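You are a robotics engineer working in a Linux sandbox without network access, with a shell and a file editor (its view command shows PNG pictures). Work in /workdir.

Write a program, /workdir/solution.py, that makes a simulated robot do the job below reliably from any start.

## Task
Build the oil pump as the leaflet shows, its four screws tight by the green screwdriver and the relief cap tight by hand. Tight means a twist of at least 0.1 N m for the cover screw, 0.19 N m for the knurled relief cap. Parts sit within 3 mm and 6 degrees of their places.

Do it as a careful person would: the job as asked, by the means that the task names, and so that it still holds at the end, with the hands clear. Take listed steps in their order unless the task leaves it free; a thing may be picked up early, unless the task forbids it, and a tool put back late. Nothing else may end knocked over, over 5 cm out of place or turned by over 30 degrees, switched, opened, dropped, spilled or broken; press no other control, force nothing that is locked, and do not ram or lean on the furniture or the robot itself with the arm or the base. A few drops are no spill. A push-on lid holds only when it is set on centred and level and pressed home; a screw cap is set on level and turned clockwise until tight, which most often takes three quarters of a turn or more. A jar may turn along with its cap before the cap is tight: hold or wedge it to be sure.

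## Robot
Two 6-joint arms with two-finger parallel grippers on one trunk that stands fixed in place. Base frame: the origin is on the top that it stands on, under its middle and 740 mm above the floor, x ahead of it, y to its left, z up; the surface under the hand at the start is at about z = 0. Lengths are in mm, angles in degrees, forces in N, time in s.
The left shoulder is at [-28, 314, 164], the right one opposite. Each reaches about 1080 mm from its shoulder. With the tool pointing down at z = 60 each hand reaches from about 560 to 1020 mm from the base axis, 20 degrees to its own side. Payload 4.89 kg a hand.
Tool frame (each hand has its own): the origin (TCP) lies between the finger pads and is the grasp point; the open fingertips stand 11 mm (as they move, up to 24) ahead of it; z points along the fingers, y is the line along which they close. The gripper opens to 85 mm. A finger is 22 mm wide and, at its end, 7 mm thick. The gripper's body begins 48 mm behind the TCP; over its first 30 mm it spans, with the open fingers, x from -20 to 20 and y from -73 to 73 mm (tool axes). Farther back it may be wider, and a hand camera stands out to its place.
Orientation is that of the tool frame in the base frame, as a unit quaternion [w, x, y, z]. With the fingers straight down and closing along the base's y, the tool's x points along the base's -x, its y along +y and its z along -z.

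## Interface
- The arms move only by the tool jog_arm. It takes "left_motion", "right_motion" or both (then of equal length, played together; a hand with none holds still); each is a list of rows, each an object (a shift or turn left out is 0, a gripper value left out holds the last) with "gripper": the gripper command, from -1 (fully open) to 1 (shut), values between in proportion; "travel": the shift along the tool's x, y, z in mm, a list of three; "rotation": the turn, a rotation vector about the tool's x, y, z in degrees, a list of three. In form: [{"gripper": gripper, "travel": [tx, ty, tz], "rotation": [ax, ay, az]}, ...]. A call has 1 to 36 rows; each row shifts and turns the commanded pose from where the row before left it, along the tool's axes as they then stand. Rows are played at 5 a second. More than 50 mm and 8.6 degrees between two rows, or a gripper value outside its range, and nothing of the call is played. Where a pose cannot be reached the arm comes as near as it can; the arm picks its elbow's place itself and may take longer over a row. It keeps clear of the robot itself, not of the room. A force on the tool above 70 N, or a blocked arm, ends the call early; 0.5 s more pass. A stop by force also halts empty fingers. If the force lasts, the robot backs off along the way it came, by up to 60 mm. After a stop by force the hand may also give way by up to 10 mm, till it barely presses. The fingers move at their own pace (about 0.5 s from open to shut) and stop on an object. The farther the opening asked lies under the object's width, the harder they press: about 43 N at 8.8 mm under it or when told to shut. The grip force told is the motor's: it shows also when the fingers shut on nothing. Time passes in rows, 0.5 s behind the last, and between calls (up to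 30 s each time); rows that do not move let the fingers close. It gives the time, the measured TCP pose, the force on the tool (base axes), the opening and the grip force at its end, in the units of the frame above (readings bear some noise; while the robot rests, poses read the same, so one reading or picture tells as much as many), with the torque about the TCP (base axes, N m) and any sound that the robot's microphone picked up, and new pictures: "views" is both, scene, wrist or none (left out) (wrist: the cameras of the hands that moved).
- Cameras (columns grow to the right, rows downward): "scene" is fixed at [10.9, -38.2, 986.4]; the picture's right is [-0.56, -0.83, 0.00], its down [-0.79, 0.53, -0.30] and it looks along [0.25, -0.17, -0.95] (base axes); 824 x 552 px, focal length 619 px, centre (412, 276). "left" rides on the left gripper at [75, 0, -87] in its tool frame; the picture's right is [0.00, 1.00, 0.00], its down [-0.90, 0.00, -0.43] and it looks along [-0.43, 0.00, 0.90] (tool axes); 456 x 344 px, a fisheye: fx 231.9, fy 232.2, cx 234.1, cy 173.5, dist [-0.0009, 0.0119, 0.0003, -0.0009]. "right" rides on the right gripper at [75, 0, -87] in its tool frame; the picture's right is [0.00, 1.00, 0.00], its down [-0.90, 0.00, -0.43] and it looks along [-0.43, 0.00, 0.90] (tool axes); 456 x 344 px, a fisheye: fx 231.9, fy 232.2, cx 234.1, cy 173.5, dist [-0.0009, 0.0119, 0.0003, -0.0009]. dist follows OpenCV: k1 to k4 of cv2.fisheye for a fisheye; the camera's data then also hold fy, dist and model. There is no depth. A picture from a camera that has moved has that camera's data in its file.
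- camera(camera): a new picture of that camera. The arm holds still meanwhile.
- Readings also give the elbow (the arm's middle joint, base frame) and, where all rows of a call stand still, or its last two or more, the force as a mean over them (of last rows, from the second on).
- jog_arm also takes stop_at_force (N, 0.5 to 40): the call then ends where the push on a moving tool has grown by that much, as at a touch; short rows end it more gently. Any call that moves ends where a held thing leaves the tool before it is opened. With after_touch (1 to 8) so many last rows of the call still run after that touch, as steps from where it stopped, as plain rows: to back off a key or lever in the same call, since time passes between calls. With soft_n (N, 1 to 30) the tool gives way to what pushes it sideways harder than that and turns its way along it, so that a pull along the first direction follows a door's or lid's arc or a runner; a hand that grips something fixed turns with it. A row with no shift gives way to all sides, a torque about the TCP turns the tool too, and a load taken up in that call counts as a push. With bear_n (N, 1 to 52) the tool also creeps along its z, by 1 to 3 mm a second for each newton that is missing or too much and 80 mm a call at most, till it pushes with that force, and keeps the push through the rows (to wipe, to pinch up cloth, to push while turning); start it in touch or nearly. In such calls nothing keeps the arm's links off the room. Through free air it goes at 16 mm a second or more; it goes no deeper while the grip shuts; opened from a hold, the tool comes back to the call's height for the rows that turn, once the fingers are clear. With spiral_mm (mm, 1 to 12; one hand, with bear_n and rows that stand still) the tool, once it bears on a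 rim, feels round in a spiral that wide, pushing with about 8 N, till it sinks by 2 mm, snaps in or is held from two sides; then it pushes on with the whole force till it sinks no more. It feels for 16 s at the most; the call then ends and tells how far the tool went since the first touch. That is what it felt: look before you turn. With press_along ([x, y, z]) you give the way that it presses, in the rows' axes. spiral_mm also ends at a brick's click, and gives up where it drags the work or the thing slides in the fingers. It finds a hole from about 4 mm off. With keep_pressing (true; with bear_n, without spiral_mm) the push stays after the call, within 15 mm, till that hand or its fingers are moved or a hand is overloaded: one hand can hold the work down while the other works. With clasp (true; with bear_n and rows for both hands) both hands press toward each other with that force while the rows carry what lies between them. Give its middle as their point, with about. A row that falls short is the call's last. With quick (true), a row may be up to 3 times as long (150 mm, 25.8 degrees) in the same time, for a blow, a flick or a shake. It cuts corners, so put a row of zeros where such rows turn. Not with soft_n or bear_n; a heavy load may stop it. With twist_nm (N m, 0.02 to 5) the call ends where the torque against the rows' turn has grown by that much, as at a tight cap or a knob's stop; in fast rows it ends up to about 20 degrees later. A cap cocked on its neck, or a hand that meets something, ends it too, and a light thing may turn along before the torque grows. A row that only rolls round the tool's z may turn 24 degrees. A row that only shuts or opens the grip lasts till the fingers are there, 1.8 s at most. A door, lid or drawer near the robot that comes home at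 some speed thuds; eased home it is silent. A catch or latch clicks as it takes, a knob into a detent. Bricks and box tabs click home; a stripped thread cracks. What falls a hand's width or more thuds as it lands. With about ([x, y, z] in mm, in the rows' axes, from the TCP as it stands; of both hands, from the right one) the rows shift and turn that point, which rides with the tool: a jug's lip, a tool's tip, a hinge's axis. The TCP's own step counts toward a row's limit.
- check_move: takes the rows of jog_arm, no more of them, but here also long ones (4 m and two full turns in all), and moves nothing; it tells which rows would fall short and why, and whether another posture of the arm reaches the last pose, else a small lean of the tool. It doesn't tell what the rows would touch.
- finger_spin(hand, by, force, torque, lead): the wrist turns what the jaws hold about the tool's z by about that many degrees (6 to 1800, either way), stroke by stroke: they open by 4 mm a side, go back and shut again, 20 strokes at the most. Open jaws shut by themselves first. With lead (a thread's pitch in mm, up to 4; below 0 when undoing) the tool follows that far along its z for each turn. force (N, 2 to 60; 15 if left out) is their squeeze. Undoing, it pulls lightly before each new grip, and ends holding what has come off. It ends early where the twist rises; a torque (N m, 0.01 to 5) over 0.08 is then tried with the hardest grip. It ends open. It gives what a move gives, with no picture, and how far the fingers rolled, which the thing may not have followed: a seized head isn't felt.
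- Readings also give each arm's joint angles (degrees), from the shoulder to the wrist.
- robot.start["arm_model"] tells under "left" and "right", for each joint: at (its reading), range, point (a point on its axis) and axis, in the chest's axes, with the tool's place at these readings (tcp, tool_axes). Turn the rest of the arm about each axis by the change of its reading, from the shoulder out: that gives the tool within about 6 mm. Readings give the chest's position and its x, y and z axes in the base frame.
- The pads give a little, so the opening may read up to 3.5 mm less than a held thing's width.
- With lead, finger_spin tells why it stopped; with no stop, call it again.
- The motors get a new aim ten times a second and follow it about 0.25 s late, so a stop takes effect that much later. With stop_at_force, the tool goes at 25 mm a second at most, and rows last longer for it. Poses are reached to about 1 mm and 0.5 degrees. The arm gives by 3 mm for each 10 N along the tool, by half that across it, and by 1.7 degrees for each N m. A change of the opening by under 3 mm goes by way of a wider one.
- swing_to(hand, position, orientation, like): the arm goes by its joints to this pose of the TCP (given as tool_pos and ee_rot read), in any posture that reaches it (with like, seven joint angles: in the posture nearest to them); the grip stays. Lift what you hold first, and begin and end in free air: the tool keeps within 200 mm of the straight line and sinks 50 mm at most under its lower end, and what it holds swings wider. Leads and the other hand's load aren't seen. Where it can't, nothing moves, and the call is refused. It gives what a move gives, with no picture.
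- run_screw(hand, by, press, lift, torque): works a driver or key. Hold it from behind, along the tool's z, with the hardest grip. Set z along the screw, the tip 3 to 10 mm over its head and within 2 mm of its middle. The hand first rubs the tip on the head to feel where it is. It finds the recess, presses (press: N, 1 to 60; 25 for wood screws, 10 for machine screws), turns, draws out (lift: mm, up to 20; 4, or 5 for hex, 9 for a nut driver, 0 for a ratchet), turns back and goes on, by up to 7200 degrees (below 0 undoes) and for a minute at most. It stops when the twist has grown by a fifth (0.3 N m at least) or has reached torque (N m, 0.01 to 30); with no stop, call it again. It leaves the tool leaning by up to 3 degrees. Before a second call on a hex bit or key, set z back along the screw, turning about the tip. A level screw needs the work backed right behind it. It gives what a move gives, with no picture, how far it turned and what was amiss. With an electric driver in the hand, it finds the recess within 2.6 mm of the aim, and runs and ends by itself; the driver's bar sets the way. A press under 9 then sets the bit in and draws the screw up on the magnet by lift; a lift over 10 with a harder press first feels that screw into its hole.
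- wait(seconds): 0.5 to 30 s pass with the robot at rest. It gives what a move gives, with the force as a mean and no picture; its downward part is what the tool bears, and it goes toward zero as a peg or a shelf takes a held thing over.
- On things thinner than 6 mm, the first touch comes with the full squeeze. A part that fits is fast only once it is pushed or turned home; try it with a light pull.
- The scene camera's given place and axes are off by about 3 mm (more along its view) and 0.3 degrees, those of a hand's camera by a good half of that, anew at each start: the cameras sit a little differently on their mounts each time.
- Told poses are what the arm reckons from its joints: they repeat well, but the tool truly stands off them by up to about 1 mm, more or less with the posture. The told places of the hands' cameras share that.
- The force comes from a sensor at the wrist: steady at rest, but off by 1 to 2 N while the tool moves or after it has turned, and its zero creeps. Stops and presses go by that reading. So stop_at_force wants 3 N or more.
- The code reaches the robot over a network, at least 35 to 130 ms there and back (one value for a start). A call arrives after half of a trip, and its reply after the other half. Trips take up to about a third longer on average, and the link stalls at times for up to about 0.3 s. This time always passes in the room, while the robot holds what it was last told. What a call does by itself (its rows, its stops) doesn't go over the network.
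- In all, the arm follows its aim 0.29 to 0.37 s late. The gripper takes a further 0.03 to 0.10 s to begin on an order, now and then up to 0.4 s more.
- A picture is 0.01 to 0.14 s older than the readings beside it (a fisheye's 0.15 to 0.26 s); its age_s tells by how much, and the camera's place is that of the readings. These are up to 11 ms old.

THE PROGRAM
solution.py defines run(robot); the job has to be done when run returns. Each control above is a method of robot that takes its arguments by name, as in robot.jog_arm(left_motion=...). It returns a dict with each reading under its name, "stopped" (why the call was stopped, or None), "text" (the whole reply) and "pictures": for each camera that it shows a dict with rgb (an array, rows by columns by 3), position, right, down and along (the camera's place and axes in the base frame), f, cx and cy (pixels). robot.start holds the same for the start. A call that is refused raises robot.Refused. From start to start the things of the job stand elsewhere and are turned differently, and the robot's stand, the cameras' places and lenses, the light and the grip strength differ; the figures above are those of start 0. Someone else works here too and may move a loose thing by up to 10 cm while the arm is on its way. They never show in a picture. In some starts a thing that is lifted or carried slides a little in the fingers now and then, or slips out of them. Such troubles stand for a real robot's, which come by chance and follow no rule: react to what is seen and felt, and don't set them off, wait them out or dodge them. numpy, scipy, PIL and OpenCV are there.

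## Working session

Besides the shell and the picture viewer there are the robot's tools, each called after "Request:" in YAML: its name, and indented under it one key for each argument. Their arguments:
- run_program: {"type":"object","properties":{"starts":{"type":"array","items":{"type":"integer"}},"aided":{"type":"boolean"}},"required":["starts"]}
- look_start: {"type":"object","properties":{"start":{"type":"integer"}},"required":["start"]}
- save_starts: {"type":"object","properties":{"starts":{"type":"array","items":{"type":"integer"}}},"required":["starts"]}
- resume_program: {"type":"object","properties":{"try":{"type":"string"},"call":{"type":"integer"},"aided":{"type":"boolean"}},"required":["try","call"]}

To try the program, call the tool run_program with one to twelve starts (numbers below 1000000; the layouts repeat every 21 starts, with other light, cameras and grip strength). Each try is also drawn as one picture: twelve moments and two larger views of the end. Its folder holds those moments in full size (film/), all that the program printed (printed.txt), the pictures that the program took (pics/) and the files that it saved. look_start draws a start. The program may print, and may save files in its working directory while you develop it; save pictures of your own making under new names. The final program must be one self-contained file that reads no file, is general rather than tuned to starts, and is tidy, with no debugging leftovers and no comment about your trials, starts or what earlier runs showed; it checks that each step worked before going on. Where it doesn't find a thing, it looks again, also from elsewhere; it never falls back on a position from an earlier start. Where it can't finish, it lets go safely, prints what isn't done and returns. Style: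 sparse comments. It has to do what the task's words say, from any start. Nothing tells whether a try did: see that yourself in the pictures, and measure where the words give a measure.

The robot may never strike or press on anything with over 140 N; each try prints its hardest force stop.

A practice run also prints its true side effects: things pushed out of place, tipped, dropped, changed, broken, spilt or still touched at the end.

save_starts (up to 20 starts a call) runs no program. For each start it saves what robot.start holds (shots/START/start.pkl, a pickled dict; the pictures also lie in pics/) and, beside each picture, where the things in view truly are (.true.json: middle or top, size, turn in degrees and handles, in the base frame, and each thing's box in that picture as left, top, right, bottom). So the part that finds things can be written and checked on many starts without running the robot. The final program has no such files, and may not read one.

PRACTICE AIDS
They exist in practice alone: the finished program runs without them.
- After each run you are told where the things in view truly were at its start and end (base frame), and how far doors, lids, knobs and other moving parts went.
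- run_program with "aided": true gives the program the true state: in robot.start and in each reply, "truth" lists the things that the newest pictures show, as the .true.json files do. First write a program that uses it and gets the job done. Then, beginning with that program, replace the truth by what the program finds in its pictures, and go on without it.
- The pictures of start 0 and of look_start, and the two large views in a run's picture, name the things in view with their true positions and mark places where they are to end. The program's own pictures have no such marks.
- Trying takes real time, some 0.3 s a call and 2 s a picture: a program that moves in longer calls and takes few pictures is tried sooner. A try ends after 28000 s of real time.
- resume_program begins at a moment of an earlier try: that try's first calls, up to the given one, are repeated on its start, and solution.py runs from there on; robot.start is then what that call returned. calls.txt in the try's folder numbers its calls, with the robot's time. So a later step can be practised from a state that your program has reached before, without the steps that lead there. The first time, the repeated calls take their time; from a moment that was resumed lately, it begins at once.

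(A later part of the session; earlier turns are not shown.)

Request:
run_program:
  starts: [9,5,10,11,12,15,17,19,16,18,0,14]
  aided: true

```text
start 9: the program ran to its end; ended at 2759 s after 1120 calls; force stops 0; side effects: none; picture: runs/029_start9/film.png
truly, at the start (base frame, mm): dowel pin middle [260.0, -360.0, 25.0], turned -90.0 degrees; dowel pin middle [260.0, -398.0, 25.0], turned -90.0 degrees; gear housing middle [454.0, 86.0, 9.0], turned -3.0 degrees; long-shafted drive gear middle [109.0, -115.0, 34.0], turned 61.0 degrees; black idler gear middle [195.0, -247.0, 26.0], turned 172.0 degrees; pump cover middle [424.0, -36.0, 6.0], turned 180.0 degrees; bronze bush middle [303.0, 125.0, 10.0], turned -123.0 degrees; bronze bush middle [207.0, -113.0, 10.0], turned -38.0 degrees; relief piston middle [393.0, -390.0, 11.0], turned -45.0 degrees; relief spring middle [155.0, -179.0, 13.0], turned -29.0 degrees; cover screw middle [207.0, -306.0, 20.0], turned 72.0 degrees; cover screw middle [447.0, -237.0, 20.0], turned 137.0 degrees; cover screw middle [320.0, -436.0, 24.0], turned -90.0 degrees; cover screw middle [400.0, -440.0, 20.0], turned 65.0 degrees; knurled relief cap middle [385.0, -147.0, 19.0], turned 51.0 degrees; green cross screwdriver middle [453.0, -389.0, 15.0], turned -95.0 degrees
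truly, at the end (base frame, mm): dowel pin middle [300.0, -142.0, 37.0], turned -76.0 degrees; dowel pin middle [300.0, -232.0, 37.0], turned -76.0 degrees; gear housing middle [300.0, -187.0, 37.0], turned -90.0 degrees; long-shafted drive gear middle [300.0, -172.0, 51.0], turned 124.0 degrees; black idler gear middle [300.0, -204.0, 43.0], turned -144.0 degrees; pump cover middle [300.0, -187.0, 52.0], turned 90.0 degrees; bronze bush middle [301.0, -203.0, 57.0], turned -152.0 degrees; bronze bush middle [300.0, -171.0, 57.0], turned -53.0 degrees; relief piston middle [300.0, -280.0, 33.0], turned -14.0 degrees; relief spring middle [300.0, -279.0, 57.0], turned -13.0 degrees; cover screw middle [280.0, -230.0, 42.0], turned -78.0 degrees; cover screw middle [320.0, -144.0, 42.0], turned 0.0 degrees; cover screw middle [280.0, -144.0, 42.0], turned 155.0 degrees; cover screw middle [320.0, -230.0, 42.0], turned -20.0 degrees; knurled relief cap middle [300.0, -279.0, 59.0], turned 37.0 degrees; filter bowl middle [315.0, 338.0, 78.0], turned -90.0 degrees
[409] setback: a straight move ended early: stopped in row 6 (left hand): the held thing left the tool; the commanded pose is
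[906] setback: stopped on the way: stopped in row 8 (right hand): the held thing left the tool; the commanded pose is now the
[1138] setback: the screw is not known to be tight: the bit has found no recess
[1662] setback: the screw is not known to be tight: the bit has found no recess
[1791] setback: the screw is not known to be tight: the bit has found no recess
[1946] setback: the screw is not known to be tight: the bit has found no recess
[2119] setback: the screw is not known to be tight: the bit has found no recess
[2329] setback: the screw is not known to be tight: the twist has grown
[2758] the pump is built

start 5: the program ran to its end; ended at 2568 s after 996 calls; force stops 0; side effects: none; picture: runs/029_start5/film.png
truly, at the start (base frame, mm): dowel pin middle [260.0, -660.0, 25.0], turned -90.0 degrees; dowel pin middle [260.0, -698.0, 25.0], turned -90.0 degrees; gear housing middle [423.0, -317.0, 9.0], turned -99.0 degrees; long-shafted drive gear middle [506.0, -238.0, 34.0], turned 155.0 degrees; black idler gear middle [209.0, -403.0, 18.0], turned 147.0 degrees; pump cover middle [408.0, -444.0, 6.0], turned 26.0 degrees; bronze bush middle [420.0, -205.0, 10.0], turned 47.0 degrees; bronze bush middle [174.0, -310.0, 10.0], turned 136.0 degrees; relief piston middle [101.0, -705.0, 11.0], turned -68.0 degrees; relief spring middle [135.0, -658.0, 13.0], turned -114.0 degrees; cover screw middle [374.0, -635.0, 20.0], turned -24.0 degrees; cover screw middle [320.0, -698.0, 24.0], turned -90.0 degrees; cover screw middle [390.0, -703.0, 20.0], turned 100.0 degrees; cover screw middle [404.0, -845.0, 20.0], turned 89.0 degrees; knurled relief cap middle [440.0, -563.0, 19.0], turned 156.0 degrees; filter bowl middle [315.0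, 38.0, 78.0], turned -90.0 degrees
truly, at the end (base frame, mm): gear housing middle [300.0, -487.0, 37.0], turned -90.0 degrees; long-shafted drive gear middle [300.0, -471.0, 51.0], turned 124.0 degrees; black idler gear middle [300.0, -503.0, 43.0], turned 42.0 degrees; pump cover middle [300.0, -487.0, 52.0], turned 90.0 degrees; bronze bush middle [300.0, -471.0, 57.0], turned -21.0 degrees; bronze bush middle [301.0, -503.0, 57.0], turned -130.0 degrees; relief piston middle [300.0, -580.0, 33.0], turned -26.0 degrees; relief spring middle [300.0, -580.0, 57.0], turned -143.0 degrees; cover screw middle [320.0, -444.0, 42.0], turned -133.0 degrees; cover screw middle [280.0, -444.0, 42.0], turned 142.0 degrees; cover screw middle [280.0, -530.0, 42.0], turned -11.0 degrees; cover screw middle [320.0, -530.0, 42.0], turned -65.0 degrees; knurled relief cap middle [300.0, -579.0, 59.0], turned 141.0 degrees; clear rocker cover middle [450.0, 418.0, 43.0], turned -90.0 degrees; scrap tray middle [325.0, 183.0, 15.0], turned -90.0 degrees; filter bowl middle [315.0, 38.0, 78.0], turned -90.0 degrees
[1364] setback: the screw is not known to be tight: the bit has found no recess
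[1788] setback: the screw is not known to be tight: the twist has grown
[1929] setback: the screw is not known to be tight: the twist has grown
[2343] setback: stopped on the way: stopped in row 1 (right hand): the held thing left the tool; the commanded pose is now the
[2567] the pump is built

start 10: the program ran to its end; ended at 1940 s after 930 calls; force stops 0; side effects: none; picture: runs/029_start10/film.png
truly, at the start (base frame, mm): dowel pin middle [260.0, -360.0, 25.0], turned -90.0 degrees; dowel pin middle [260.0, -398.0, 25.0], turned -90.0 degrees; gear housing middle [370.0, -274.0, 9.0], turned 90.0 degrees; long-shafted drive gear middle [418.0, 24.0, 34.0], turned 105.0 degrees; black idler gear middle [87.0, -66.0, 26.0], turned -148.0 degrees; pump cover middle [410.0, -121.0, 6.0], turned -57.0 degrees; bronze bush middle [312.0, 95.0, 10.0], turned -82.0 degrees; bronze bush middle [221.0, 88.0, 10.0], turned 29.0 degrees; relief piston middle [397.0, -403.0, 11.0], turned 113.0 degrees; relief spring middle [194.0, -269.0, 13.0], turned 164.0 degrees; cover screw middle [320.0, -360.0, 24.0], turned -90.0 degrees; cover screw middle [439.0, -317.0, 20.0], turned 53.0 degrees; cover screw middle [324.0, -530.0, 20.0], turned 120.0 degrees; cover screw middle [235.0, -540.0, 20.0], turned -64.0 degrees; knurled relief cap middle [449.0, -227.0, 19.0], turned 170.0 degrees; oil pump leaflet middle [625.0, -203.0, 133.0], turned -90.0 degrees
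truly, at the end (base frame, mm): dowel pin middle [300.0, -232.0, 37.0], turned -76.0 degrees; gear housing middle [300.0, -187.0, 37.0], turned 90.0 degrees; long-shafted drive gear middle [300.0, -172.0, 51.0], turned 90.0 degrees; black idler gear middle [56.0, -41.0, 22.0], turned -156.0 degrees; pump cover middle [410.0, -121.0, 6.0], turned -57.0 degrees; bronze bush middle [312.0, 95.0, 10.0], turned -82.0 degrees; bronze bush middle [221.0, 88.0, 10.0], turned 29.0 degrees; relief piston middle [397.0, -403.0, 11.0], turned 113.0 degrees; relief spring middle [194.0, -269.0, 13.0], turned 164.0 degrees; cover screw middle [320.0, -360.0, 24.0], turned -90.0 degrees; cover screw middle [439.0, -317.0, 20.0], turned 53.0 degrees; cover screw middle [324.0, -530.0, 20.0], turned 120.0 degrees; cover screw middle [235.0, -540.0, 20.0], turned -64.0 degrees; knurled relief cap middle [449.0, -227.0, 19.0], turned 170.0 degrees; new filter element middle [337.0, 203.0, 47.0], turned -90.0 degrees; cartridge filter leaflet middle [624.0, 338.0, 133.0], turned -90.0 degrees
[455] setback: stopped on the way: stopped in row 1 (left hand): the held thing left the tool; the commanded pose is now the 
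[976] setback: no idler is to be seen
[1168] setback: no idler is to be seen
[1361] setback: no idler is to be seen
[1554] setback: no idler is to be seen
[1746] setback: no idler is to be seen
aborted

start 11: the program ran to its end; ended at 2095 s after 804 calls; force stops 0; side effects: none; picture: runs/029_start11/film.png
truly, at the start (base frame, mm): dowel pin middle [260.0, -360.0, 25.0], turned -90.0 degrees; dowel pin middle [260.0, -398.0, 25.0], turned -90.0 degrees; gear housing middle [438.0, 58.0, 9.0], turned -146.0 degrees; long-shafted drive gear middle [454.0, -195.0, 34.0], turned -97.0 degrees; black idler gear middle [453.0, -276.0, 26.0], turned -174.0 degrees; pump cover middle [403.0, -85.0, 6.0], turned 98.0 degrees; bronze bush middle [328.0, -91.0, 10.0], turned -180.0 degrees; bronze bush middle [194.0, -269.0, 10.0], turned -109.0 degrees; relief piston middle [195.0, -376.0, 11.0], turned 25.0 degrees; relief spring middle [163.0, -179.0, 13.0], turned -167.0 degrees; cover screw middle [320.0, -360.0, 24.0], turned -90.0 degrees; cover screw middle [320.0, -398.0, 24.0], turned -90.0 degrees; cover screw middle [199.0, -429.0, 20.0], turned -113.0 degrees; cover screw middle [461.0, -495.0, 20.0], turned -98.0 degrees; knurled relief cap middle [363.0, -210.0, 19.0], turned -79.0 degrees; green cross screwdriver middle [395.0, -433.0, 15.0], turned -90.0 degrees
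truly, at the end (base frame, mm): dowel pin middle [300.0, -142.0, 37.0], turned -76.0 degrees; dowel pin middle [300.0, -232.0, 37.0], turned -75.0 degrees; gear housing middle [301.0, -188.0, 37.0], turned -90.0 degrees; long-shafted drive gear middle [300.0, -172.0, 51.0], turned -83.0 degrees; black idler gear middle [300.0, -203.0, 43.0], turned -150.0 degrees; pump cover middle [301.0, -188.0, 52.0], turned 90.0 degrees; bronze bush middle [300.0, -172.0, 57.0], turned 166.0 degrees; bronze bush middle [300.0, -204.0, 57.0], turned -93.0 degrees; relief piston middle [300.0, -279.0, 33.0], turned 10.0 degrees; relief spring middle [300.0, -280.0, 57.0], turned -167.0 degrees; cover screw middle [320.0, -144.0, 42.0], turned 102.0 degrees; cover screw middle [280.0, -230.0, 42.0], turned 143.0 degrees; cover screw middle [280.0, -144.0, 42.0], turned 79.0 degrees; cover screw middle [320.0, -230.0, 42.0], turned 169.0 degrees; knurled relief cap middle [300.0, -279.0, 59.0], turned -91.0 degrees; filter bowl middle [315.0, 338.0, 78.0], turned -90.0 degrees
[2094] the pump is built

start 12: the program ran to its end; ended at 2881 s after 1181 calls; force stops 0; side effects: none; picture: runs/029_start12/film.png
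truly, at the start (base frame, mm): dowel pin middle [260.0, -560.0, 25.0], turned -90.0 degrees; dowel pin middle [260.0, -598.0, 25.0], turned -90.0 degrees; gear housing middle [410.0, -135.0, 9.0], turned 157.0 degrees; long-shafted drive gear middle [239.0, -118.0, 34.0], turned 131.0 degrees; black idler gear middle [199.0, -474.0, 17.0], turned -76.0 degrees; pump cover middle [395.0, -403.0, 6.0], turned -90.0 degrees; bronze bush middle [313.0, -73.0, 10.0], turned 61.0 degrees; bronze bush middle [127.0, -288.0, 10.0], turned 150.0 degrees; relief piston middle [99.0, -733.0, 11.0], turned -99.0 degrees; relief spring middle [178.0, -628.0, 13.0], turned 45.0 degrees; cover screw middle [192.0, -501.0, 20.0], turned -120.0 degrees; cover screw middle [450.0, -469.0, 20.0], turned -155.0 degrees; cover screw middle [452.0, -503.0, 20.0], turned 34.0 degrees; cover screw middle [418.0, -659.0, 20.0], turned -19.0 degrees; knurled relief cap middle [488.0, -358.0, 19.0], turned -122.0 degrees; new filter element middle [337.0, 3.0, 47.0], turned -90.0 degrees
truly, at the end (base frame, mm): long-shafted drive gear middle [300.0, -371.0, 51.0], turned -83.0 degrees; black idler gear middle [300.0, -404.0, 43.0], turned -44.0 degrees; pump cover middle [300.0, -388.0, 52.0], turned -90.0 degrees; bronze bush middle [300.0, -372.0, 57.0], turned 22.0 degrees; bronze bush middle [300.0, -404.0, 57.0], turned -172.0 degrees; relief piston middle [300.0, -480.0, 33.0], turned -127.0 degrees; relief spring middle [301.0, -479.0, 57.0], turned 23.0 degrees; cover screw middle [320.0, -430.0, 42.0], turned 154.0 degrees; cover screw middle [320.0, -344.0, 42.0], turned 47.0 degrees; cover screw middle [280.0, -344.0, 42.0], turned -93.0 degrees; cover screw middle [280.0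, -430.0, 42.0], turned -145.0 degrees; knurled relief cap middle [300.0, -479.0, 59.0], turned -150.0 degrees; pushrod middle [326.0, 411.0, 39.0], turned -90.0 degrees; pushrod middle [326.0, 451.0, 39.0], turned -90.0 degrees; clear rocker cover middle [450.0, 518.0, 43.0], turned -90.0 degrees; pushrod middle [326.0, 491.0, 39.0], turned -90.0 degrees
[1256] setback: the screw is not known to be tight: the twist has grown
[1322] setback: the screw is not known to be tight: the twist has grown
[1645] setback: the screw is not known to be tight: the twist has grown
[2018] setback: the screw is not known to be tight: the bit has found no recess
[2423] setback: a straight move ended early: stopped in row 6 (right hand): the held thing left the tool; the commanded pose i
[2880] the pump is built

start 15: the program ran to its end; ended at 2087 s after 805 calls; force stops 0; side effects: none; picture: runs/029_start15/film.png
truly, at the start (base frame, mm): dowel pin middle [260.0, -360.0, 25.0], turned -90.0 degrees; dowel pin middle [260.0, -398.0, 25.0], turned -90.0 degrees; gear housing middle [456.0, 15.0, 9.0], turned -108.0 degrees; long-shafted drive gear middle [368.0, -268.0, 34.0], turned 84.0 degrees; black idler gear middle [173.0, 8.0, 26.0], turned 109.0 degrees; pump cover middle [380.0, -133.0, 6.0], turned -103.0 degrees; bronze bush middle [490.0, -216.0, 10.0], turned 87.0 degrees; bronze bush middle [485.0, -110.0, 10.0], turned 168.0 degrees; relief piston middle [191.0, -116.0, 11.0], turned 137.0 degrees; relief spring middle [444.0, -263.0, 13.0], turned 20.0 degrees; cover screw middle [320.0, -360.0, 24.0], turned -90.0 degrees; cover screw middle [374.0, -419.0, 20.0], turned -64.0 degrees; cover screw middle [375.0, -506.0, 20.0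], turned 87.0 degrees; cover screw middle [405.0, -537.0, 20.0], turned 70.0 degrees; knurled relief cap middle [470.0, -164.0, 19.0], turned 59.0 degrees; oil pump leaflet middle [626.0, -215.0, 133.0], turned -90.0 degrees
truly, at the end (base frame, mm): gear housing middle [300.0, -188.0, 37.0], turned -90.0 degrees; long-shafted drive gear middle [300.0, -171.0, 51.0], turned 71.0 degrees; black idler gear middle [300.0, -203.0, 43.0], turned 52.0 degrees; pump cover middle [300.0, -187.0, 52.0], turned -90.0 degrees; bronze bush middle [300.0, -171.0, 57.0], turned 111.0 degrees; bronze bush middle [300.0, -203.0, 57.0], turned 167.0 degrees; cover screw middle [280.0, -230.0, 42.0], turned 143.0 degrees; cover screw middle [320.0, -144.0, 42.0], turned -152.0 degrees; cover screw middle [280.0, -144.0, 42.0], turned 99.0 degrees; cover screw middle [320.0, -230.0, 42.0], turned -14.0 degrees; knurled relief cap middle [300.0, -279.0, 59.0], turned 47.0 degrees; filter bowl middle [315.0, 338.0, 78.0], turned -90.0 degrees; cartridge filter leaflet middle [624.0, 338.0, 133.0], turned -90.0 degrees; new filter element middle [337.0, 203.0, 47.0], turned -90.0 degrees; scrap tray middle [325.0, 483.0, 15.0], turned -90.0 degrees; new bypass valve middle [263.0, 203.0, 20.0], turned -90.0 degrees
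[681] setback: the screw is not where it was
[2086] the pump is built

start 17: the program ran to its end; ended at 2109 s after 872 calls; force stops 0; side effects: none; picture: runs/029_start17/film.png
truly, at the start (base frame, mm): dowel pin middle [260.0, -660.0, 25.0], turned -90.0 degrees; dowel pin middle [260.0, -698.0, 25.0], turned -90.0 degrees; gear housing middle [437.0, -215.0, 9.0], turned 18.0 degrees; long-shafted drive gear middle [453.0, -543.0, 34.0], turned -134.0 degrees; black idler gear middle [313.0, -394.0, 22.0], turned -92.0 degrees; pump cover middle [423.0, -395.0, 6.0], turned 133.0 degrees; bronze bush middle [195.0, -234.0, 10.0], turned 70.0 degrees; bronze bush middle [166.0, -390.0, 10.0], turned -5.0 degrees; relief piston middle [427.0, -596.0, 11.0], turned -59.0 degrees; relief spring middle [356.0, -493.0, 13.0], turned -9.0 degrees; cover screw middle [386.0, -791.0, 20.0], turned -72.0 degrees; cover screw middle [157.0, -815.0, 20.0], turned -147.0 degrees; knurled relief cap middle [369.0, -576.0, 19.0], turned -18.0 degrees; cartridge filter leaflet middle [624.0, 38.0, 133.0], turned -90.0 degrees; filter bowl middle [315.0, 38.0, 78.0], turned -90.0 degrees; new filter element middle [337.0, -97.0, 47.0], turned -90.0 degrees
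truly, at the end (base frame, mm): gear housing middle [300.0, -488.0, 37.0], turned -90.0 degrees; long-shafted drive gear middle [301.0, -471.0, 51.0], turned -148.0 degrees; black idler gear middle [301.0, -503.0, 43.0], turned -52.0 degrees; pump cover middle [300.0, -488.0, 52.0], turned 90.0 degrees; bronze bush middle [301.0, -471.0, 57.0], turned 128.0 degrees; bronze bush middle [300.0, -503.0, 57.0], turned -9.0 degrees; relief piston middle [300.0, -580.0, 33.0], turned -77.0 degrees; relief spring middle [300.0, -580.0, 57.0], turned -26.0 degrees; cover screw middle [320.0, -444.0, 42.0], turned 119.0 degrees; cover screw middle [280.0, -530.0, 42.0], turned 157.0 degrees; cover screw middle [280.0, -444.0, 42.0], turned 168.0 degrees; cover screw middle [320.0, -530.0, 42.0], turned 81.0 degrees; knurled relief cap middle [300.0, -579.0, 59.0], turned -29.0 degrees; clear rocker cover middle [450.0, 418.0, 43.0], turned -90.0 degrees; pushrod middle [326.0, 351.0, 39.0], turned -90.0 degrees; pushrod middle [326.0, 391.0, 39.0], turned -90.0 degrees
[2108] the pump is built

start 19: the program ran to its end; ended at 2385 s after 889 calls; force stops 0; side effects: none; picture: runs/029_start19/film.png
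truly, at the start (base frame, mm): dowel pin middle [260.0, -360.0, 25.0], turned -90.0 degrees; dowel pin middle [260.0, -398.0, 25.0], turned -90.0 degrees; gear housing middle [405.0, -98.0, 9.0], turned 159.0 degrees; long-shafted drive gear middle [319.0, 84.0, 34.0], turned -19.0 degrees; black idler gear middle [176.0, 2.0, 17.0], turned -95.0 degrees; pump cover middle [176.0, -128.0, 6.0], turned 40.0 degrees; bronze bush middle [148.0, 43.0, 10.0], turned 83.0 degrees; bronze bush middle [443.0, 8.0, 10.0], turned 135.0 degrees; relief piston middle [263.0, -542.0, 11.0], turned 63.0 degrees; relief spring middle [163.0, -258.0, 13.0], turned -152.0 degrees; cover screw middle [372.0, -287.0, 20.0], turned 50.0 degrees; cover screw middle [357.0, -353.0, 20.0], turned -37.0 degrees; cover screw middle [396.0, -475.0, 20.0], turned -8.0 degrees; cover screw middle [223.0, -521.0, 20.0], turned -29.0 degrees; knurled relief cap middle [386.0, -237.0, 19.0], turned 145.0 degrees; green cross screwdriver middle [467.0, -405.0, 15.0], turned -84.0 degrees
truly, at the end (base frame, mm): dowel pin middle [300.0, -143.0, 37.0], turned -78.0 degrees; dowel pin middle [300.0, -233.0, 37.0], turned -79.0 degrees; gear housing middle [300.0, -188.0, 37.0], turned 90.0 degrees; long-shafted drive gear middle [300.0, -172.0, 51.0], turned -64.0 degrees; black idler gear middle [300.0, -204.0, 43.0], turned 120.0 degrees; pump cover middle [300.0, -188.0, 52.0], turned 91.0 degrees; bronze bush middle [300.0, -204.0, 57.0], turned 68.0 degrees; bronze bush middle [300.0, -171.0, 57.0], turned 157.0 degrees; relief piston middle [300.0, -280.0, 33.0], turned -53.0 degrees; relief spring middle [300.0, -280.0, 57.0], turned -138.0 degrees; cover screw middle [320.0, -144.0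, 42.0], turned -65.0 degrees; cover screw middle [280.0, -230.0, 42.0], turned -138.0 degrees; cover screw middle [280.0, -144.0, 42.0], turned -97.0 degrees; cover screw middle [320.0, -230.0, 42.0], turned 98.0 degrees; knurled relief cap middle [300.0, -279.0, 59.0], turned 148.0 degrees; filter bowl middle [315.0, 338.0, 78.0], turned -90.0 degrees
[642] setback: stopped on the way: stopped in row 3 (right hand): the arm was blocked (upper arm on something outside); the c
[1139] setback: the screw is not known to be tight: the bit has found no recess
[2385] the pump is built

start 16: the program ran to its end; ended at 2249 s after 788 calls; force stops 0; side effects: none; picture: runs/029_start16/film.png
truly, at the start (base frame, mm): dowel pin middle [210.0, -660.0, 25.0], turned -90.0 degrees; dowel pin middle [210.0, -698.0, 25.0], turned -90.0 degrees; gear housing middle [388.0, -373.0, 9.0], turned -60.0 degrees; long-shafted drive gear middle [231.0, -408.0, 25.0], turned -174.0 degrees; black idler gear middle [397.0, -207.0, 26.0], turned -149.0 degrees; pump cover middle [423.0, -522.0, 6.0], turned -84.0 degrees; bronze bush middle [331.0, -200.0, 10.0], turned 174.0 degrees; bronze bush middle [179.0, -550.0, 10.0], turned -36.0 degrees; relief piston middle [358.0, -530.0, 11.0], turned -169.0 degrees; relief spring middle [90.0, -770.0, 13.0], turned -164.0 degrees; cover screw middle [270.0, -660.0, 24.0], turned -90.0 degrees; cover screw middle [326.0, -505.0, 20.0], turned 95.0 degrees; cover screw middle [135.0, -681.0, 20.0], turned -16.0 degrees; cover screw middle [270.0, -774.0, 24.0], turned -90.0 degrees; knurled relief cap middle [331.0, -582.0, 19.0], turned 23.0 degrees; cartridge filter leaflet middle [574.0, 38.0, 133.0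], turned -90.0 degrees
truly, at the end (base frame, mm): gear housing middle [250.0, -487.0, 37.0], turned -90.0 degrees; long-shafted drive gear middle [250.0, -471.0, 51.0], turned 103.0 degrees; black idler gear middle [250.0, -504.0, 43.0], turned 62.0 degrees; pump cover middle [250.0, -487.0, 52.0], turned -90.0 degrees; bronze bush middle [250.0, -472.0, 57.0], turned 141.0 degrees; bronze bush middle [250.0, -504.0, 57.0], turned -35.0 degrees; relief piston middle [250.0, -580.0, 33.0], turned 160.0 degrees; relief spring middle [250.0, -580.0, 57.0], turned -132.0 degrees; cover screw middle [230.0, -444.0, 42.0], turned -95.0 degrees; cover screw middle [270.0, -444.0, 42.0], turned 21.0 degrees; cover screw middle [230.0, -530.0, 42.0], turned -162.0 degrees; cover screw middle [270.0, -530.0, 42.0], turned 165.0 degrees; knurled relief cap middle [250.0, -579.0, 59.0], turned 8.0 degrees; cartridge filter leaflet middle [574.0, 38.0, 133.0], turned -90.0 degrees; green cross screwdriver middle [401.0, -712.0, 15.0], turned -97.0 degrees
[2248] the pump is built

start 18: the program ran to its end; ended at 2441 s after 876 calls; force stops 0; side effects: none; picture: runs/029_start18/film.png
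truly, at the start (base frame, mm): dowel pin middle [210.0, -610.0, 25.0], turned -90.0 degrees; dowel pin middle [210.0, -648.0, 25.0], turned -90.0 degrees; gear housing middle [396.0, -161.0, 9.0], turned 24.0 degrees; long-shafted drive gear middle [53.0, -260.0, 34.0], turned 179.0 degrees; black idler gear middle [149.0, -149.0, 26.0], turned 7.0 degrees; pump cover middle [387.0, -376.0, 6.0], turned -80.0 degrees; bronze bush middle [253.0, -145.0, 10.0], turned 31.0 degrees; bronze bush middle [314.0, -360.0, 10.0], turned -138.0 degrees; relief piston middle [323.0, -640.0, 7.0], turned -93.0 degrees; relief spring middle [198.0, -772.0, 13.0], turned 94.0 degrees; cover screw middle [270.0, -610.0, 24.0], turned -90.0 degrees; cover screw middle [325.0, -698.0, 20.0], turned 107.0 degrees; cover screw middle [231.0, -781.0, 20.0], turned -93.0 degrees; cover screw middle [97.0, -731.0, 20.0], turned 57.0 degrees; knurled relief cap middle [369.0, -500.0, 19.0], turned 11.0 degrees; cartridge filter leaflet middle [574.0, 88.0, 133.0], turned -90.0 degrees
truly, at the end (base frame, mm): gear housing middle [250.0, -437.0, 37.0], turned -90.0 degrees; long-shafted drive gear middle [250.0, -422.0, 51.0], turned -135.0 degrees; black idler gear middle [250.0, -454.0, 43.0], turned -98.0 degrees; pump cover middle [251.0, -438.0, 52.0], turned -91.0 degrees; bronze bush middle [250.0, -454.0, 57.0], turned 93.0 degrees; bronze bush middle [250.0, -422.0, 57.0], turned -139.0 degrees; relief piston middle [250.0, -530.0, 33.0], turned -109.0 degrees; relief spring middle [251.0, -530.0, 57.0], turned 63.0 degrees; cover screw middle [230.0, -480.0, 42.0], turned -171.0 degrees; cover screw middle [270.0, -394.0, 42.0], turned 7.0 degrees; cover screw middle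 [270.0, -481.0, 42.0], turned 89.0 degrees; cover screw middle [230.0, -394.0, 42.0], turned 151.0 degrees; knurled relief cap middle [250.0, -529.0, 59.0], turned 58.0 degrees; clear rocker cover middle [400.0, 467.0, 43.0], turned -90.0 degrees; pushrod middle [276.0, 360.0, 39.0], turned -90.0 degrees; pushrod middle [276.0, 400.0, 39.0], turned -90.0 degrees
[730] setback: the fingers did not shut on the bush
[2440] the pump is built

start 0: the program ran to its end; ended at 2107 s after 823 calls; force stops 0; side effects: none; picture: runs/029_start0/film.png
truly, at the start (base frame, mm): dowel pin middle [260.0, -360.0, 25.0], turned -90.0 degrees; dowel pin middle [260.0, -398.0, 25.0], turned -90.0 degrees; gear housing middle [129.0, 46.0, 9.0], turned 29.0 degrees; long-shafted drive gear middle [312.0, -109.0, 25.0], turned -15.0 degrees; black idler gear middle [145.0, -109.0, 26.0], turned -109.0 degrees; pump cover middle [456.0, -123.0, 6.0], turned 92.0 degrees; bronze bush middle [179.0, -239.0, 10.0], turned -152.0 degrees; bronze bush middle [159.0, -193.0, 10.0], turned -88.0 degrees; relief piston middle [213.0, -443.0, 7.0], turned 92.0 degrees; relief spring middle [169.0, -321.0, 13.0], turned -52.0 degrees; cover screw middle [394.0, -302.0, 20.0], turned -45.0 degrees; cover screw middle [388.0, -344.0, 20.0], turned 72.0 degrees; cover screw middle [500.0, -369.0, 20.0], turned 130.0 degrees; cover screw middle [303.0, -527.0, 20.0], turned 136.0 degrees; knurled relief cap middle [482.0, -263.0, 19.0], turned -134.0 degrees; oil pump leaflet middle [624.0, -162.0, 133.0], turned -89.0 degrees
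truly, at the end (base frame, mm): dowel pin middle [300.0, -142.0, 37.0], turned -75.0 degrees; dowel pin middle [300.0, -232.0, 37.0], turned -75.0 degrees; gear housing middle [301.0, -188.0, 37.0], turned -90.0 degrees; long-shafted drive gear middle [300.0, -172.0, 51.0], turned 158.0 degrees; black idler gear middle [300.0, -204.0, 43.0], turned -106.0 degrees; pump cover middle [300.0, -188.0, 52.0], turned 90.0 degrees; bronze bush middle [301.0, -204.0, 57.0], turned -136.0 degrees; bronze bush middle [301.0, -172.0, 57.0], turned -75.0 degrees; relief piston middle [300.0, -280.0, 33.0], turned 33.0 degrees; relief spring middle [300.0, -279.0, 57.0], turned -36.0 degrees; cover screw middle [280.0, -144.0, 42.0], turned 178.0 degrees; cover screw middle [280.0, -230.0, 42.0], turned -28.0 degrees; cover screw middle [320.0, -144.0, 42.0], turned 27.0 degrees; cover screw middle [320.0, -230.0, 42.0], turned 75.0 degrees; knurled relief cap middle [300.0, -279.0, 59.0], turned -130.0 degrees; filter bowl middle [315.0, 338.0, 78.0], turned -90.0 degrees
[559] setback: the fingers met something beside the cover
[2107] the pump is built

start 14: the program ran to its end; ended at 2891 s after 1276 calls; force stops 0; side effects: pump driver is still touched; picture: runs/029_start14/film.png
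truly, at the start (base frame, mm): dowel pin middle [210.0, -760.0, 25.0], turned -90.0 degrees; dowel pin middle [210.0, -798.0, 25.0], turned -90.0 degrees; gear housing middle [144.0, -633.0, 9.0], turned -99.0 degrees; long-shafted drive gear middle [237.0, -274.0, 16.0], turned -162.0 degrees; black idler gear middle [365.0, -524.0, 26.0], turned 2.0 degrees; pump cover middle [432.0, -540.0, 6.0], turned -88.0 degrees; bronze bush middle [342.0, -312.0, 10.0], turned 40.0 degrees; bronze bush middle [362.0, -593.0, 10.0], turned 80.0 degrees; relief piston middle [389.0, -637.0, 11.0], turned -121.0 degrees; relief spring middle [350.0, -637.0, 13.0], turned -31.0 degrees; cover screw middle [386.0, -678.0, 20.0], turned -154.0 degrees; cover screw middle [305.0, -821.0, 20.0], turned 131.0 degrees; cover screw middle [444.0, -774.0, 20.0], turned -140.0 degrees; cover screw middle [140.0, -860.0, 20.0], turned -43.0 degrees; knurled relief cap middle [317.0, -686.0, 19.0], turned -89.0 degrees; cartridge filter leaflet middle [574.0, -62.0, 133.0], turned -90.0 degrees
truly, at the end (base frame, mm): gear housing middle [250.0, -588.0, 37.0], turned -90.0 degrees; long-shafted drive gear middle [250.0, -572.0, 51.0], turned -87.0 degrees; black idler gear middle [250.0, -604.0, 43.0], turned 34.0 degrees; pump cover middle [250.0, -588.0, 52.0], turned -90.0 degrees; bronze bush middle [250.0, -604.0, 57.0], turned -36.0 degrees; bronze bush middle [250.0, -572.0, 57.0], turned 67.0 degrees; relief piston middle [389.0, -637.0, 11.0], turned -121.0 degrees; relief spring middle [350.0, -637.0, 13.0], turned -31.0 degrees; cover screw middle [270.0, -630.0, 47.0], turned 116.0 degrees; cover screw middle [230.0, -545.0, 42.0], turned -171.0 degrees; cover screw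 middle [270.0, -545.0, 42.0], turned -148.0 degrees; knurled relief cap middle [317.0, -686.0, 19.0], turned -89.0 degrees; new filter element middle [287.0, -198.0, 47.0], turned -90.0 degrees; cartridge filter leaflet middle [574.0, -62.0, 133.0], turned -90.0 degrees; filter bowl middle [265.0, -62.0, 78.0], turned -90.0 degrees; new bypass valve middle [213.0, -198.0, 20.0], turned -90.0 degrees
[389] setback: the fingers did not shut on the housing
[420] setback: a straight move ended early: stopped in row 6 (right hand): the held thing left the tool; the commanded pose i
[1376] setback: stopped on the way: stopped in row 12 (right hand): the held thing left the tool; the commanded pose is now th
[1768] setback: the screw is not known to be tight: the bit has found no recess
[2077] setback: the screw is not known to be tight: the bit has found no recess
[2182] setback: the screw is not known to be tight: the bit has found no recess
[2339] setback: the screw is not known to be tight: the twist has grown
[2368] setback: stopped on the way: stopped in row 10 (right hand): the held thing left the tool; the commanded pose is now th
[2552] setback: the driver cannot be reached
[2734] setback: no driver is to be seen
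aborted
```

```bash
cd /workdir; cp -r src /tmp/src_029; for n in 9 5 12; do echo "== $n"; grep -n "SCREW\|work\|TIGHT\|GAUGED\|!!\|CAP\|RETURNED\|HANDED\|BALK" runs/029_start$n/trace.txt | cut -d: -f2- | sed 's/array//g' | cut -c1-190; done
```

```text
== 9
[409 p42 c211] !! setback: a straight move ended early: stopped in row 6 (left hand): the held thing left the tool; the commanded pose is now the measured one
[906 p67 c486] !! setback: stopped on the way: stopped in row 8 (right hand): the held thing left the tool; the commanded pose is now the measured one
[979 p74 c525] HANDED to left (([ 0. ,  0.6, -0. ]), ([ 0.1, -0. ,  0. ])) 27.6
[996 p74 c534] HANDED to right (([ 0.2,  0. , -0.3]), ([ 0., -0.,  0.])) 33.6
[1025 p79 c552] GAUGED True (([ 0.3, -0. ,  3.7]), ([-0.1, -0.2, -0. ]))
[1031 p79 c553] SCREW [20.  43.  67.5] lean 0.0 [ 26.  -17.2 120.9 103.7  90.  -14. ]
[1103 p80 c560]   work [17.2 42.3 69. ] lean 0.6 q6 129 gap 33.1 turned: 777.0
[1136 p80 c561]   work [17.1 41.4 65.1] lean 0.4 q6 117 gap 32.9 turned: 364.0; stopped: the bit has found no recess
[1138 p80 c563] !! setback: the screw is not known to be tight: the bit has found no recess
[1176 p85 c584] GAUGED False (([0.4, 0.3, 7.8]), ([ 0.2, -0.2, -0. ]))
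[1192 p86 c594] HANDED to left (([ 0. ,  0.4, -0.1]), ([ 0.1, -0. ,  0. ])) 27.6
[1205 p86 c602] HANDED to right (([ 0.5,  0. , -1.3]), ([ 0. , -0.1,  0. ])) 33.1
[1233 p91 c620] GAUGED True (([ 0.4,  2.2, -0.3]), ([ 0.8,  0. , -0. ]))
[1239 p91 c621] SCREW [20.  43.  67.5] lean 0.0 [ 26.3 -17.3 120.4 103.1  90.  -13.7]
[1298 p92 c628]   work [18.2 42.1 60.8] lean 0.7 q6 57 gap 32.9 turned: 540.0; stopped: the twist has grown
[1300 p92 c630] TIGHT (20, 43, 2)
[1334 p97 c649] GAUGED True (([ 1.1, -0.1,  5.4]), ([ 0.1, -0.1, -0. ]))
[1340 p97 c650] SCREW [-20.  -43.   67.5] lean 0.0 [ 13.3 -32.8 129.5  96.7  90.   -6.7]
[1412 p98 c657]   work [-21.5 -43.8  68.7] lean 0.9 q6 130 gap 32.9 turned: 917.0
[1464 p98 c658]   work [-22.2 -44.2  66.6] lean 0.9 q6 110 gap 32.9 turned: 910.0
[1473 p98 c659]   work [-20.1 -43.9  60.7] lean 0.7 q6 37 gap 32.9 turned: 95.0; stopped: the twist has grown
[1475 p98 c661] TIGHT (-20, -43, 0)
[1509 p103 c680] GAUGED False (([1.7, 0.2, 8.1]), ([-0.1, -0.1, -0. ]))
[1525 p104 c690] HANDED to left (([ 0. ,  1.7, -0.4]), ([ 0.1, -0. ,  0. ])) 27.6
[1538 p104 c698] HANDED to right (([ 0.8,  0. , -1.2]), ([ 0. , -0.3,  0. ])) 32.9
[1566 p109 c716] GAUGED True (([ 2.4, -1. , -1.9]), ([-0.3, -1. , -0. ]))
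[1573 p109 c717] SCREW [-20.   43.   67.5] lean 0.0 [ 29.  -21.4 122.8 101.3  90.  -11. ]
[1648 p110 c724]   work [-21.6  41.9  70.6] lean 1.5 q6 142 gap 32.9 turned: 91.0
[1660 p110 c725]   work [-21.5  42.   65.9] lean 1.0 q6 138 gap 32.9 turned: 0.0; stopped: the bit has found no recess
[1662 p110 c727] !! setback: the screw is not known to be tight: the bit has found no recess
[1701 p115 c748] GAUGED True (([2.5, 0. , 2.4]), ([-0.1, -1.2,  0. ]))
[1707 p115 c749] SCREW [-20.   43.   67.5] lean 0.0 [ 29.1 -21.3 123.3 102.1  90.  -10.9]
[1768 p116 c756]   work [-22.8  42.   68.3] lean 1.1 q6 124 gap 32.9 turned: 707.0
[1788 p116 c757]   work [-22.2  41.9  63. ] lean 1.2 q6 116 gap 32.9 turned: 182.0; stopped: the bit has found no recess
[1791 p116 c759] !! setback: the screw is not known to be tight: the bit has found no recess
[1828 p121 c780] GAUGED False (([2.4, 0.2, 7.8]), ([-0.1, -1.2,  0. ]))
[1845 p122 c790] HANDED to left (([0. , 0.5, 0.6]), ([ 0., -0.,  0.])) 27.6
[1858 p122 c798] HANDED to right (([-0.5, -0. , -1.2]), ([-0.,  0., -0.])) 33.1
[1887 p127 c816] GAUGED True (([-0.2,  1. , -1.7]), ([ 0.3,  0. , -0. ]))
[1893 p127 c817] SCREW [-20.   43.   67.5] lean 0.0 [ 29.2 -21.8 123.  101.2  90.  -10.8]
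[1943 p128 c824]   work [-22.9  42.7  61.3] lean 0.6 q6 132 gap 32.9 turned: 70.0; stopped: the bit has found no recess
[1946 p128 c826] !! setback: the screw is not known to be tight: the bit has found no recess
[1984 p133 c847] GAUGED True (([-0.2,  0.3,  2.7]), ([-0., -0.,  0.]))
[1991 p133 c848] SCREW [-20.   43.   67.5] lean 0.0 [ 29.1 -21.7 123.6 101.9  90.  -10.9]
[2017 p134 c855]   work [-21.2  42.6  61. ] lean 1.0 q6 89 gap 32.9 turned: 16.0; stopped: the twist has grown
[2019 p134 c857] TIGHT (-20, 43, 3)
[2055 p139 c877] GAUGED True (([0.3, 0.4, 2.7]), ([-0. , -0.3,  0. ]))
[2062 p139 c878] SCREW [ 20.  -43.   67.5] lean 0.0 [ 11.6 -27.  126.5  99.5  90.   -8.4]
[2117 p140 c885]   work [ 17.3 -42.7  65.5] lean 0.5 q6 127 gap 32.9 turned: 383.0; stopped: the bit has found no recess
[2119 p140 c887] !! setback: the screw is not known to be tight: the bit has found no recess
[2157 p145 c908] GAUGED False (([ 0.4, -0.2,  6.7]), ([ 0.1, -0.7, -0. ]))
[2173 p146 c918] HANDED to left (([0. , 0.4, 0.4]), ([-0.,  0., -0.])) 27.6
[2186 p146 c926] HANDED to right (([-0.6, -0. , -1. ]), ([-0. ,  0.3, -0. ])) 32.9
[2214 p151 c944] GAUGED True (([ 0. ,  0.2, -1.2]), ([ 0.1,  0.3, -0. ]))
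[2221 p151 c945] SCREW [ 20.  -43.   67.5] lean 0.0 [ 11.5 -27.2 126.   98.8  90.   -8.5]
[2288 p152 c952]   work [ 18.2 -43.   66.1] lean 0.4 q6 124 gap 32.9 turned: 727.0
[2327 p152 c953]   work [ 18.8 -43.8  58.2] lean 0.4 q6 57 gap 32.9 turned: 664.0; stopped: the twist has grown
[2329 p152 c955] !! setback: the screw is not known to be tight: the twist has grown
[2366 p157 c976] GAUGED True (([0.6, 0. , 1.5]), ([-0.3, -0.1, -0. ]))
[2372 p157 c977] SCREW [ 20.  -43.   67.5] lean 0.0 [ 11.5 -27.  126.3  99.3  90.   -8.5]
[2422 p158 c984]   work [ 19.  -43.4  60.7] lean 0.2 q6 69 gap 32.9 turned: 2.0; stopped: the twist has grown
[2424 p158 c986] TIGHT (20, -43, 2)
[2447 p159 c997] HANDED to left (([-0. ,  0.3,  1. ]), ([-0.,  0., -0.])) 27.6
[2465 p160 c1008] HANDED to right (([1.7, 0. , 0.5]), ([ 0. , -0.3,  0. ])) 33.1
[2516 p165 c1032] RETURNED True
[2706 p171 c1110]   work tool [ -0.8 -92.   85.9] lean 0.9 q6 1 gap 47.2 fingers rolled: 720.0; strokes: 6
[2744 p171 c1111]   work tool [ -0.7 -92.   84.7] lean 1.1 q6 13 gap 46.4 fingers rolled: 357.0; strokes: 5; stopped: the twist at the wrist rose to the torque asked for
[2755 p171 c1118] CAP True
[2758 p171 c1120] !! the pump is built
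== 5
[984 p70 c507] HANDED to left (([0. , 1.1, 0.7]), ([ 0.1, -0. ,  0. ])) 23.9
[1001 p70 c516] HANDED to right (([ 0.8,  0. , -0.6]), ([ 0. , -0.2,  0. ])) 32.9
[1030 p75 c534] GAUGED True (([ 2.6, -0.2,  0.1]), ([-0. , -0.4,  0. ]))
[1036 p75 c535] SCREW [20.  43.  67.5] lean 0.0 [-35.8 -38.4 130.7  92.3  90.  -15.8]
[1104 p76 c542]   work [18.8 42.6 70.7] lean 1.0 q6 135 gap 32.9 turned: 471.0
[1160 p76 c543]   work [17.9 42.7 67.4] lean 1.3 q6 115 gap 32.9 turned: 998.0
[1183 p76 c544]   work [18.2 41.9 61.2] lean 1.5 q6 104 gap 32.9 turned: 345.0; stopped: the twist has grown
[1185 p76 c546] TIGHT (20, 43, 0)
[1223 p81 c565] GAUGED False (([ 4.7, -0.4,  0.2]), ([-0.2, -0.8, -0. ]))
[1240 p82 c575] HANDED to left (([0. , 0.4, 0.2]), ([-0.,  0., -0.])) 24.4
[1254 p82 c583] HANDED to right (([ 1.2,  0. , -0.6]), ([ 0. , -0.3,  0. ])) 32.9
[1282 p87 c601] GAUGED True (([2.8, 0.9, 0.1]), ([-0.1, -0.3, -0. ]))
[1288 p87 c602] SCREW [-20.  -43.   67.5] lean 0.0 [-58.9 -41.6 131.6  90.1  90.  -18.9]
[1362 p88 c609]   work [-21.9 -39.8  68.8] lean 0.8 q6 24 gap 32.4 turned: 0.0; stopped: the bit has found no recess
[1364 p88 c611] !! setback: the screw is not known to be tight: the bit has found no recess
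[1403 p93 c632] GAUGED False (([ 4.5, -0.3,  0.3]), ([-0.2, -0.9, -0. ]))
[1419 p94 c642] HANDED to left (([0. , 0.7, 0.1]), ([-0.1,  0. , -0. ])) 24.4
[1433 p94 c650] HANDED to right (([ 0.3,  0. , -0.5]), ([ 0. , -0.1,  0. ])) 32.0
[1462 p99 c668] GAUGED True (([ 1.7, -0.6, -0.3]), ([ 0.1, -0.1,  0. ]))
[1468 p99 c669] SCREW [-20.  -43.   67.5] lean 0.0 [-59.3 -41.9 131.7  89.8  90.  -19.3]
[1544 p100 c676]   work [-20.5 -44.4  69.1] lean 0.5 q6 136 gap 32.0 turned: 753.0
[1598 p100 c677]   work [-21.  -43.7  66.9] lean 0.7 q6 117 gap 32.0 turned: 998.0
[1605 p100 c678]   work [-19.4 -43.6  60.8] lean 0.8 q6 -54 gap 32.0 turned: 4.0; stopped: the twist has grown
[1607 p100 c680] TIGHT (-20, -43, 1)
[1643 p105 c699] GAUGED True (([ 2.6, -0.2,  0. ]), ([-0.2, -0.4,  0. ]))
[1649 p105 c700] SCREW [-20.   43.   67.5] lean 0.0 [-43.2 -47.1 133.   85.8  90.   -3.2]
[1724 p106 c707]   work [-18.9  43.1  65.7] lean 0.6 q6 132 gap 31.5 turned: 935.0
[1776 p106 c708]   work [-19.5  45.1  58.2] lean 0.5 q6 111 gap 31.5 turned: 909.0
[1786 p106 c709]   work [-20.8  44.4  52.3] lean 0.0 q6 61 gap 31.5 turned: 117.0; stopped: the twist has grown
[1788 p106 c711] !! setback: the screw is not known to be tight: the twist has grown
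[1828 p111 c732] GAUGED False (([ 0.4, -0.7,  8.5]), ([-0.3,  0.6,  0. ]))
[1844 p112 c742] HANDED to left (([0. , 1. , 0.1]), ([ 0.1, -0. ,  0. ])) 24.4
[1858 p112 c750] HANDED to right (([ 1.2,  0. , -0.6]), ([ 0. , -0.3,  0. ])) 32.0
[1887 p117 c768] GAUGED True (([ 1.9, -0.7,  0.6]), ([ 0.1, -0. ,  0. ]))
[1893 p117 c769] SCREW [-20.   43.   67.5] lean 0.0 [-43.4 -47.3 133.1  85.8  90.   -3.4]
[1927 p118 c776]   work [-20.   42.   58.2] lean 0.6 q6 76 gap 31.5 turned: 2.0; stopped: the twist has grown
[1929 p118 c778] !! setback: the screw is not known to be tight: the twist has grown
[1969 p123 c799] GAUGED True (([ 2. , -0.8,  5.6]), ([-0.1, -0. ,  0. ]))
[1975 p123 c800] SCREW [-20.   43.   67.5] lean 0.0 [-43.4 -47.4 133.8  86.4  90.   -3.4]
[2002 p124 c807]   work [-20.2  42.   60.8] lean 0.3 q6 86 gap 31.5 turned: 3.0; stopped: the twist has grown
[2004 p124 c809] TIGHT (-20, 43, 2)
[2042 p129 c828] GAUGED True (([ 1.7, -0.5,  5.5]), ([-0.3,  0.2,  0. ]))
[2048 p129 c829] SCREW [ 20.  -43.   67.5] lean 0.0 [-51.1 -34.3 130.   95.7  90.  -11.1]
[2119 p130 c836]   work [ 19. -43.  69.] lean 0.7 q6 126 gap 31.5 turned: 805.0
[2174 p130 c837]   work [ 19.  -42.7  66.4] lean 1.2 q6 107 gap 31.5 turned: 908.0
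[2194 p130 c838]   work [ 19.8 -44.7  60.5] lean 0.8 q6 10 gap 31.5 turned: 252.0; stopped: the twist has grown
[2196 p130 c840] TIGHT (20, -43, 0)
[2220 p131 c851] HANDED to left (([-0. , -0.1, -0.2]), ([-0.1,  0. , -0. ])) 24.4
[2238 p132 c861] HANDED to right (([0.5, 0. , 0.1]), ([ 0. , -0.1,  0. ])) 32.0
[2291 p137 c886] RETURNED True
[2343 p140 c917] !! setback: stopped on the way: stopped in row 1 (right hand): the held thing left the tool; the commanded pose is now the measured one
[2505 p148 c986]   work tool [  0.  -93.7  84.7] lean 0.5 q6 13 gap 47.1 fingers rolled: 720.0; strokes: 6
[2553 p148 c987]   work tool [ -0.4 -92.8  83.4] lean 0.6 q6 22 gap 46.5 fingers rolled: 341.0; strokes: 6; stopped: the twist at the wrist rose to the torque asked for
[2564 p148 c994] CAP True
[2567 p148 c996] !! the pump is built
== 12
[1057 p80 c563] HANDED to left (([0. , 0.7, 0.1]), ([ 0., -0.,  0.])) 24.1
[1072 p80 c571] HANDED to right (([ 1.7,  0. , -0.5]), ([ 0. , -0.3,  0. ])) 33.3
[1099 p85 c589] GAUGED True (([ 0.5,  0.9, -0. ]), ([ 0.4,  0.5, -0. ]))
[1105 p85 c590] SCREW [20.  43.  67.5] lean 0.0 [-13.1 -36.7 130.2  93.5  90.  -13.1]
[1181 p86 c597]   work [18.6 45.  66.4] lean 0.5 q6 130 gap 31.4 turned: 876.0
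[1237 p86 c598]   work [17.5 44.9 63.9] lean 0.3 q6 110 gap 31.4 turned: 909.0
[1254 p86 c599]   work [18.3 41.8 57.8] lean 0.2 q6 4 gap 31.4 turned: 252.0; stopped: the twist has grown
[1256 p86 c601] !! setback: the screw is not known to be tight: the twist has grown
[1291 p91 c622] GAUGED True (([-0.4, -0.9,  3.4]), ([-0.3,  0.6,  0. ]))
[1297 p91 c623] SCREW [20.  43.  67.5] lean 0.0 [-13.6 -37.  130.8  93.8  90.  -13.6]
[1320 p92 c630]   work [18.8 43.5 58.3] lean 0.5 q6 17 gap 31.4 turned: 2.0; stopped: the twist has grown
[1322 p92 c632] !! setback: the screw is not known to be tight: the twist has grown
[1357 p97 c653] GAUGED False (([-1.1, -1.1,  6.3]), ([-0.3,  1.2,  0. ]))
[1373 p98 c663] HANDED to left (([-0. , -0.3,  0.1]), ([-0.3,  0. , -0. ])) 24.4
[1386 p98 c671] HANDED to right (([ 0.2,  0. , -1.3]), ([ 0. , -0.1,  0. ])) 31.8
[1413 p103 c689] GAUGED True (([ 1.1,  0.3, -1.4]), ([ 0.1, -0.6,  0. ]))
[1419 p103 c690] SCREW [20.  43.  67.5] lean 0.0 [-13.2 -36.6 130.   93.3  90.  -13.2]
[1452 p104 c697]   work [19.  42.8 61.2] lean 0.7 q6 30 gap 31.8 turned: 2.0; stopped: the twist has grown
[1454 p104 c699] TIGHT (20, 43, 2)
[1488 p109 c718] GAUGED True (([-2. ,  0.1,  1.5]), ([-0.2,  0.3,  0. ]))
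[1493 p109 c719] SCREW [-20.  -43.   67.5] lean 0.0 [-39.9 -48.2 133.5  85.3  90.    0.1]
[1564 p110 c726]   work [-20.8 -41.7  68.6] lean 1.4 q6 124 gap 31.4 turned: 706.0
[1619 p110 c727]   work [-21.8 -41.2  65.9] lean 1.3 q6 104 gap 31.4 turned: 908.0
[1643 p110 c728]   work [-21.2 -42.   59.3] lean 1.4 q6 88 gap 31.4 turned: 344.0; stopped: the twist has grown
[1645 p110 c730] !! setback: the screw is not known to be tight: the twist has grown
[1684 p115 c751] GAUGED True (([-2.7, -1.1,  3.8]), ([-0.3,  0.8,  0. ]))
[1690 p115 c752] SCREW [-20.  -43.   67.5] lean 0.0 [-40.3 -48.5 133.9  85.4  90.   -0.3]
[1711 p116 c759]   work [-20.2 -43.3  61.5] lean 1.2 q6 14 gap 31.4 turned: 2.0; stopped: the twist has grown
[1713 p116 c761] TIGHT (-20, -43, 1)
[1748 p121 c780] GAUGED True (([-2.2, -1.3,  3.2]), ([-0.5,  0.7,  0. ]))
[1754 p121 c781] SCREW [-20.   43.   67.5] lean 0.0 [-16.7 -45.6 133.2  87.7  90.  -16.7]
[1829 p122 c788]   work [-21.2  42.2  69.7] lean 1.4 q6 134 gap 31.4 turned: 814.0
[1875 p122 c789]   work [-21.5  42.5  68. ] lean 0.9 q6 119 gap 31.4 turned: 966.0
[1910 p122 c790]   work [-20.4  43.   60.6] lean 0.3 q6 72 gap 31.4 turned: 680.0; stopped: the twist has grown
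[1912 p122 c792] TIGHT (-20, 43, 0)
[1947 p127 c811] GAUGED True (([-1.8, -0.5,  3.8]), ([-0.4,  0.4,  0. ]))
[1953 p127 c812] SCREW [ 20.  -43.   67.5] lean 0.0 [-33.4 -39.4 131.6  92.3  90.  -13.4]
[2016 p128 c819]   work [ 19.7 -41.9  59.6] lean 1.2 q6 127 gap 31.1 turned: 332.0; stopped: the bit has found no recess
[2018 p128 c821] !! setback: the screw is not known to be tight: the bit has found no recess
[2057 p133 c842] GAUGED False (([-3.6, -0.7, 14.2]), ([-0.3,  1.3,  0. ]))
[2073 p134 c852] HANDED to left (([0. , 0.3, 0.2]), ([ 0.1, -0. ,  0. ])) 24.4
[2086 p134 c860] HANDED to right (([ 1.8,  0. , -0.6]), ([ 0., -0.,  0.])) 31.4
[2114 p139 c878] GAUGED True (([ 1.6,  0.1, -0.9]), ([-0. , -0.1, -0. ]))
[2119 p139 c879] SCREW [ 20.  -43.   67.5] lean 0.0 [-33.  -38.7 130.7  92.   90.  -13. ]
[2191 p140 c886]   work [ 18.1 -42.3  68.6] lean 0.5 q6 123 gap 31.4 turned: 715.0
[2234 p140 c887]   work [ 18.6 -43.2  60.9] lean 0.5 q6 82 gap 31.4 turned: 685.0; stopped: the twist has grown
[2236 p140 c889] TIGHT (20, -43, 1)
[2260 p141 c900] HANDED to left (([ 0. ,  1. , -0.4]), ([ 0.1, -0. ,  0. ])) 24.4
[2277 p142 c910] HANDED to right (([1.2, 0. , 0.2]), ([ 0., -0.,  0.])) 31.8
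[2322 p147 c935] RETURNED True
[2423 p153 c984] !! setback: a straight move ended early: stopped in row 6 (right hand): the held thing left the tool; the commanded pose is now the measured one
[2826 p178 c1171]   work tool [ -0.5 -92.2  85. ] lean 0.9 q6 29 gap 47.4 fingers rolled: 720.0; strokes: 6
[2866 p178 c1172]   work tool [ -0.7 -92.   83.8] lean 0.6 q6 -20 gap 47.4 fingers rolled: 351.0; strokes: 5; stopped: the twist at the wrist rose to the torque asked for
[2876 p178 c1179] CAP True
[2880 p178 c1181] !! the pump is built
```

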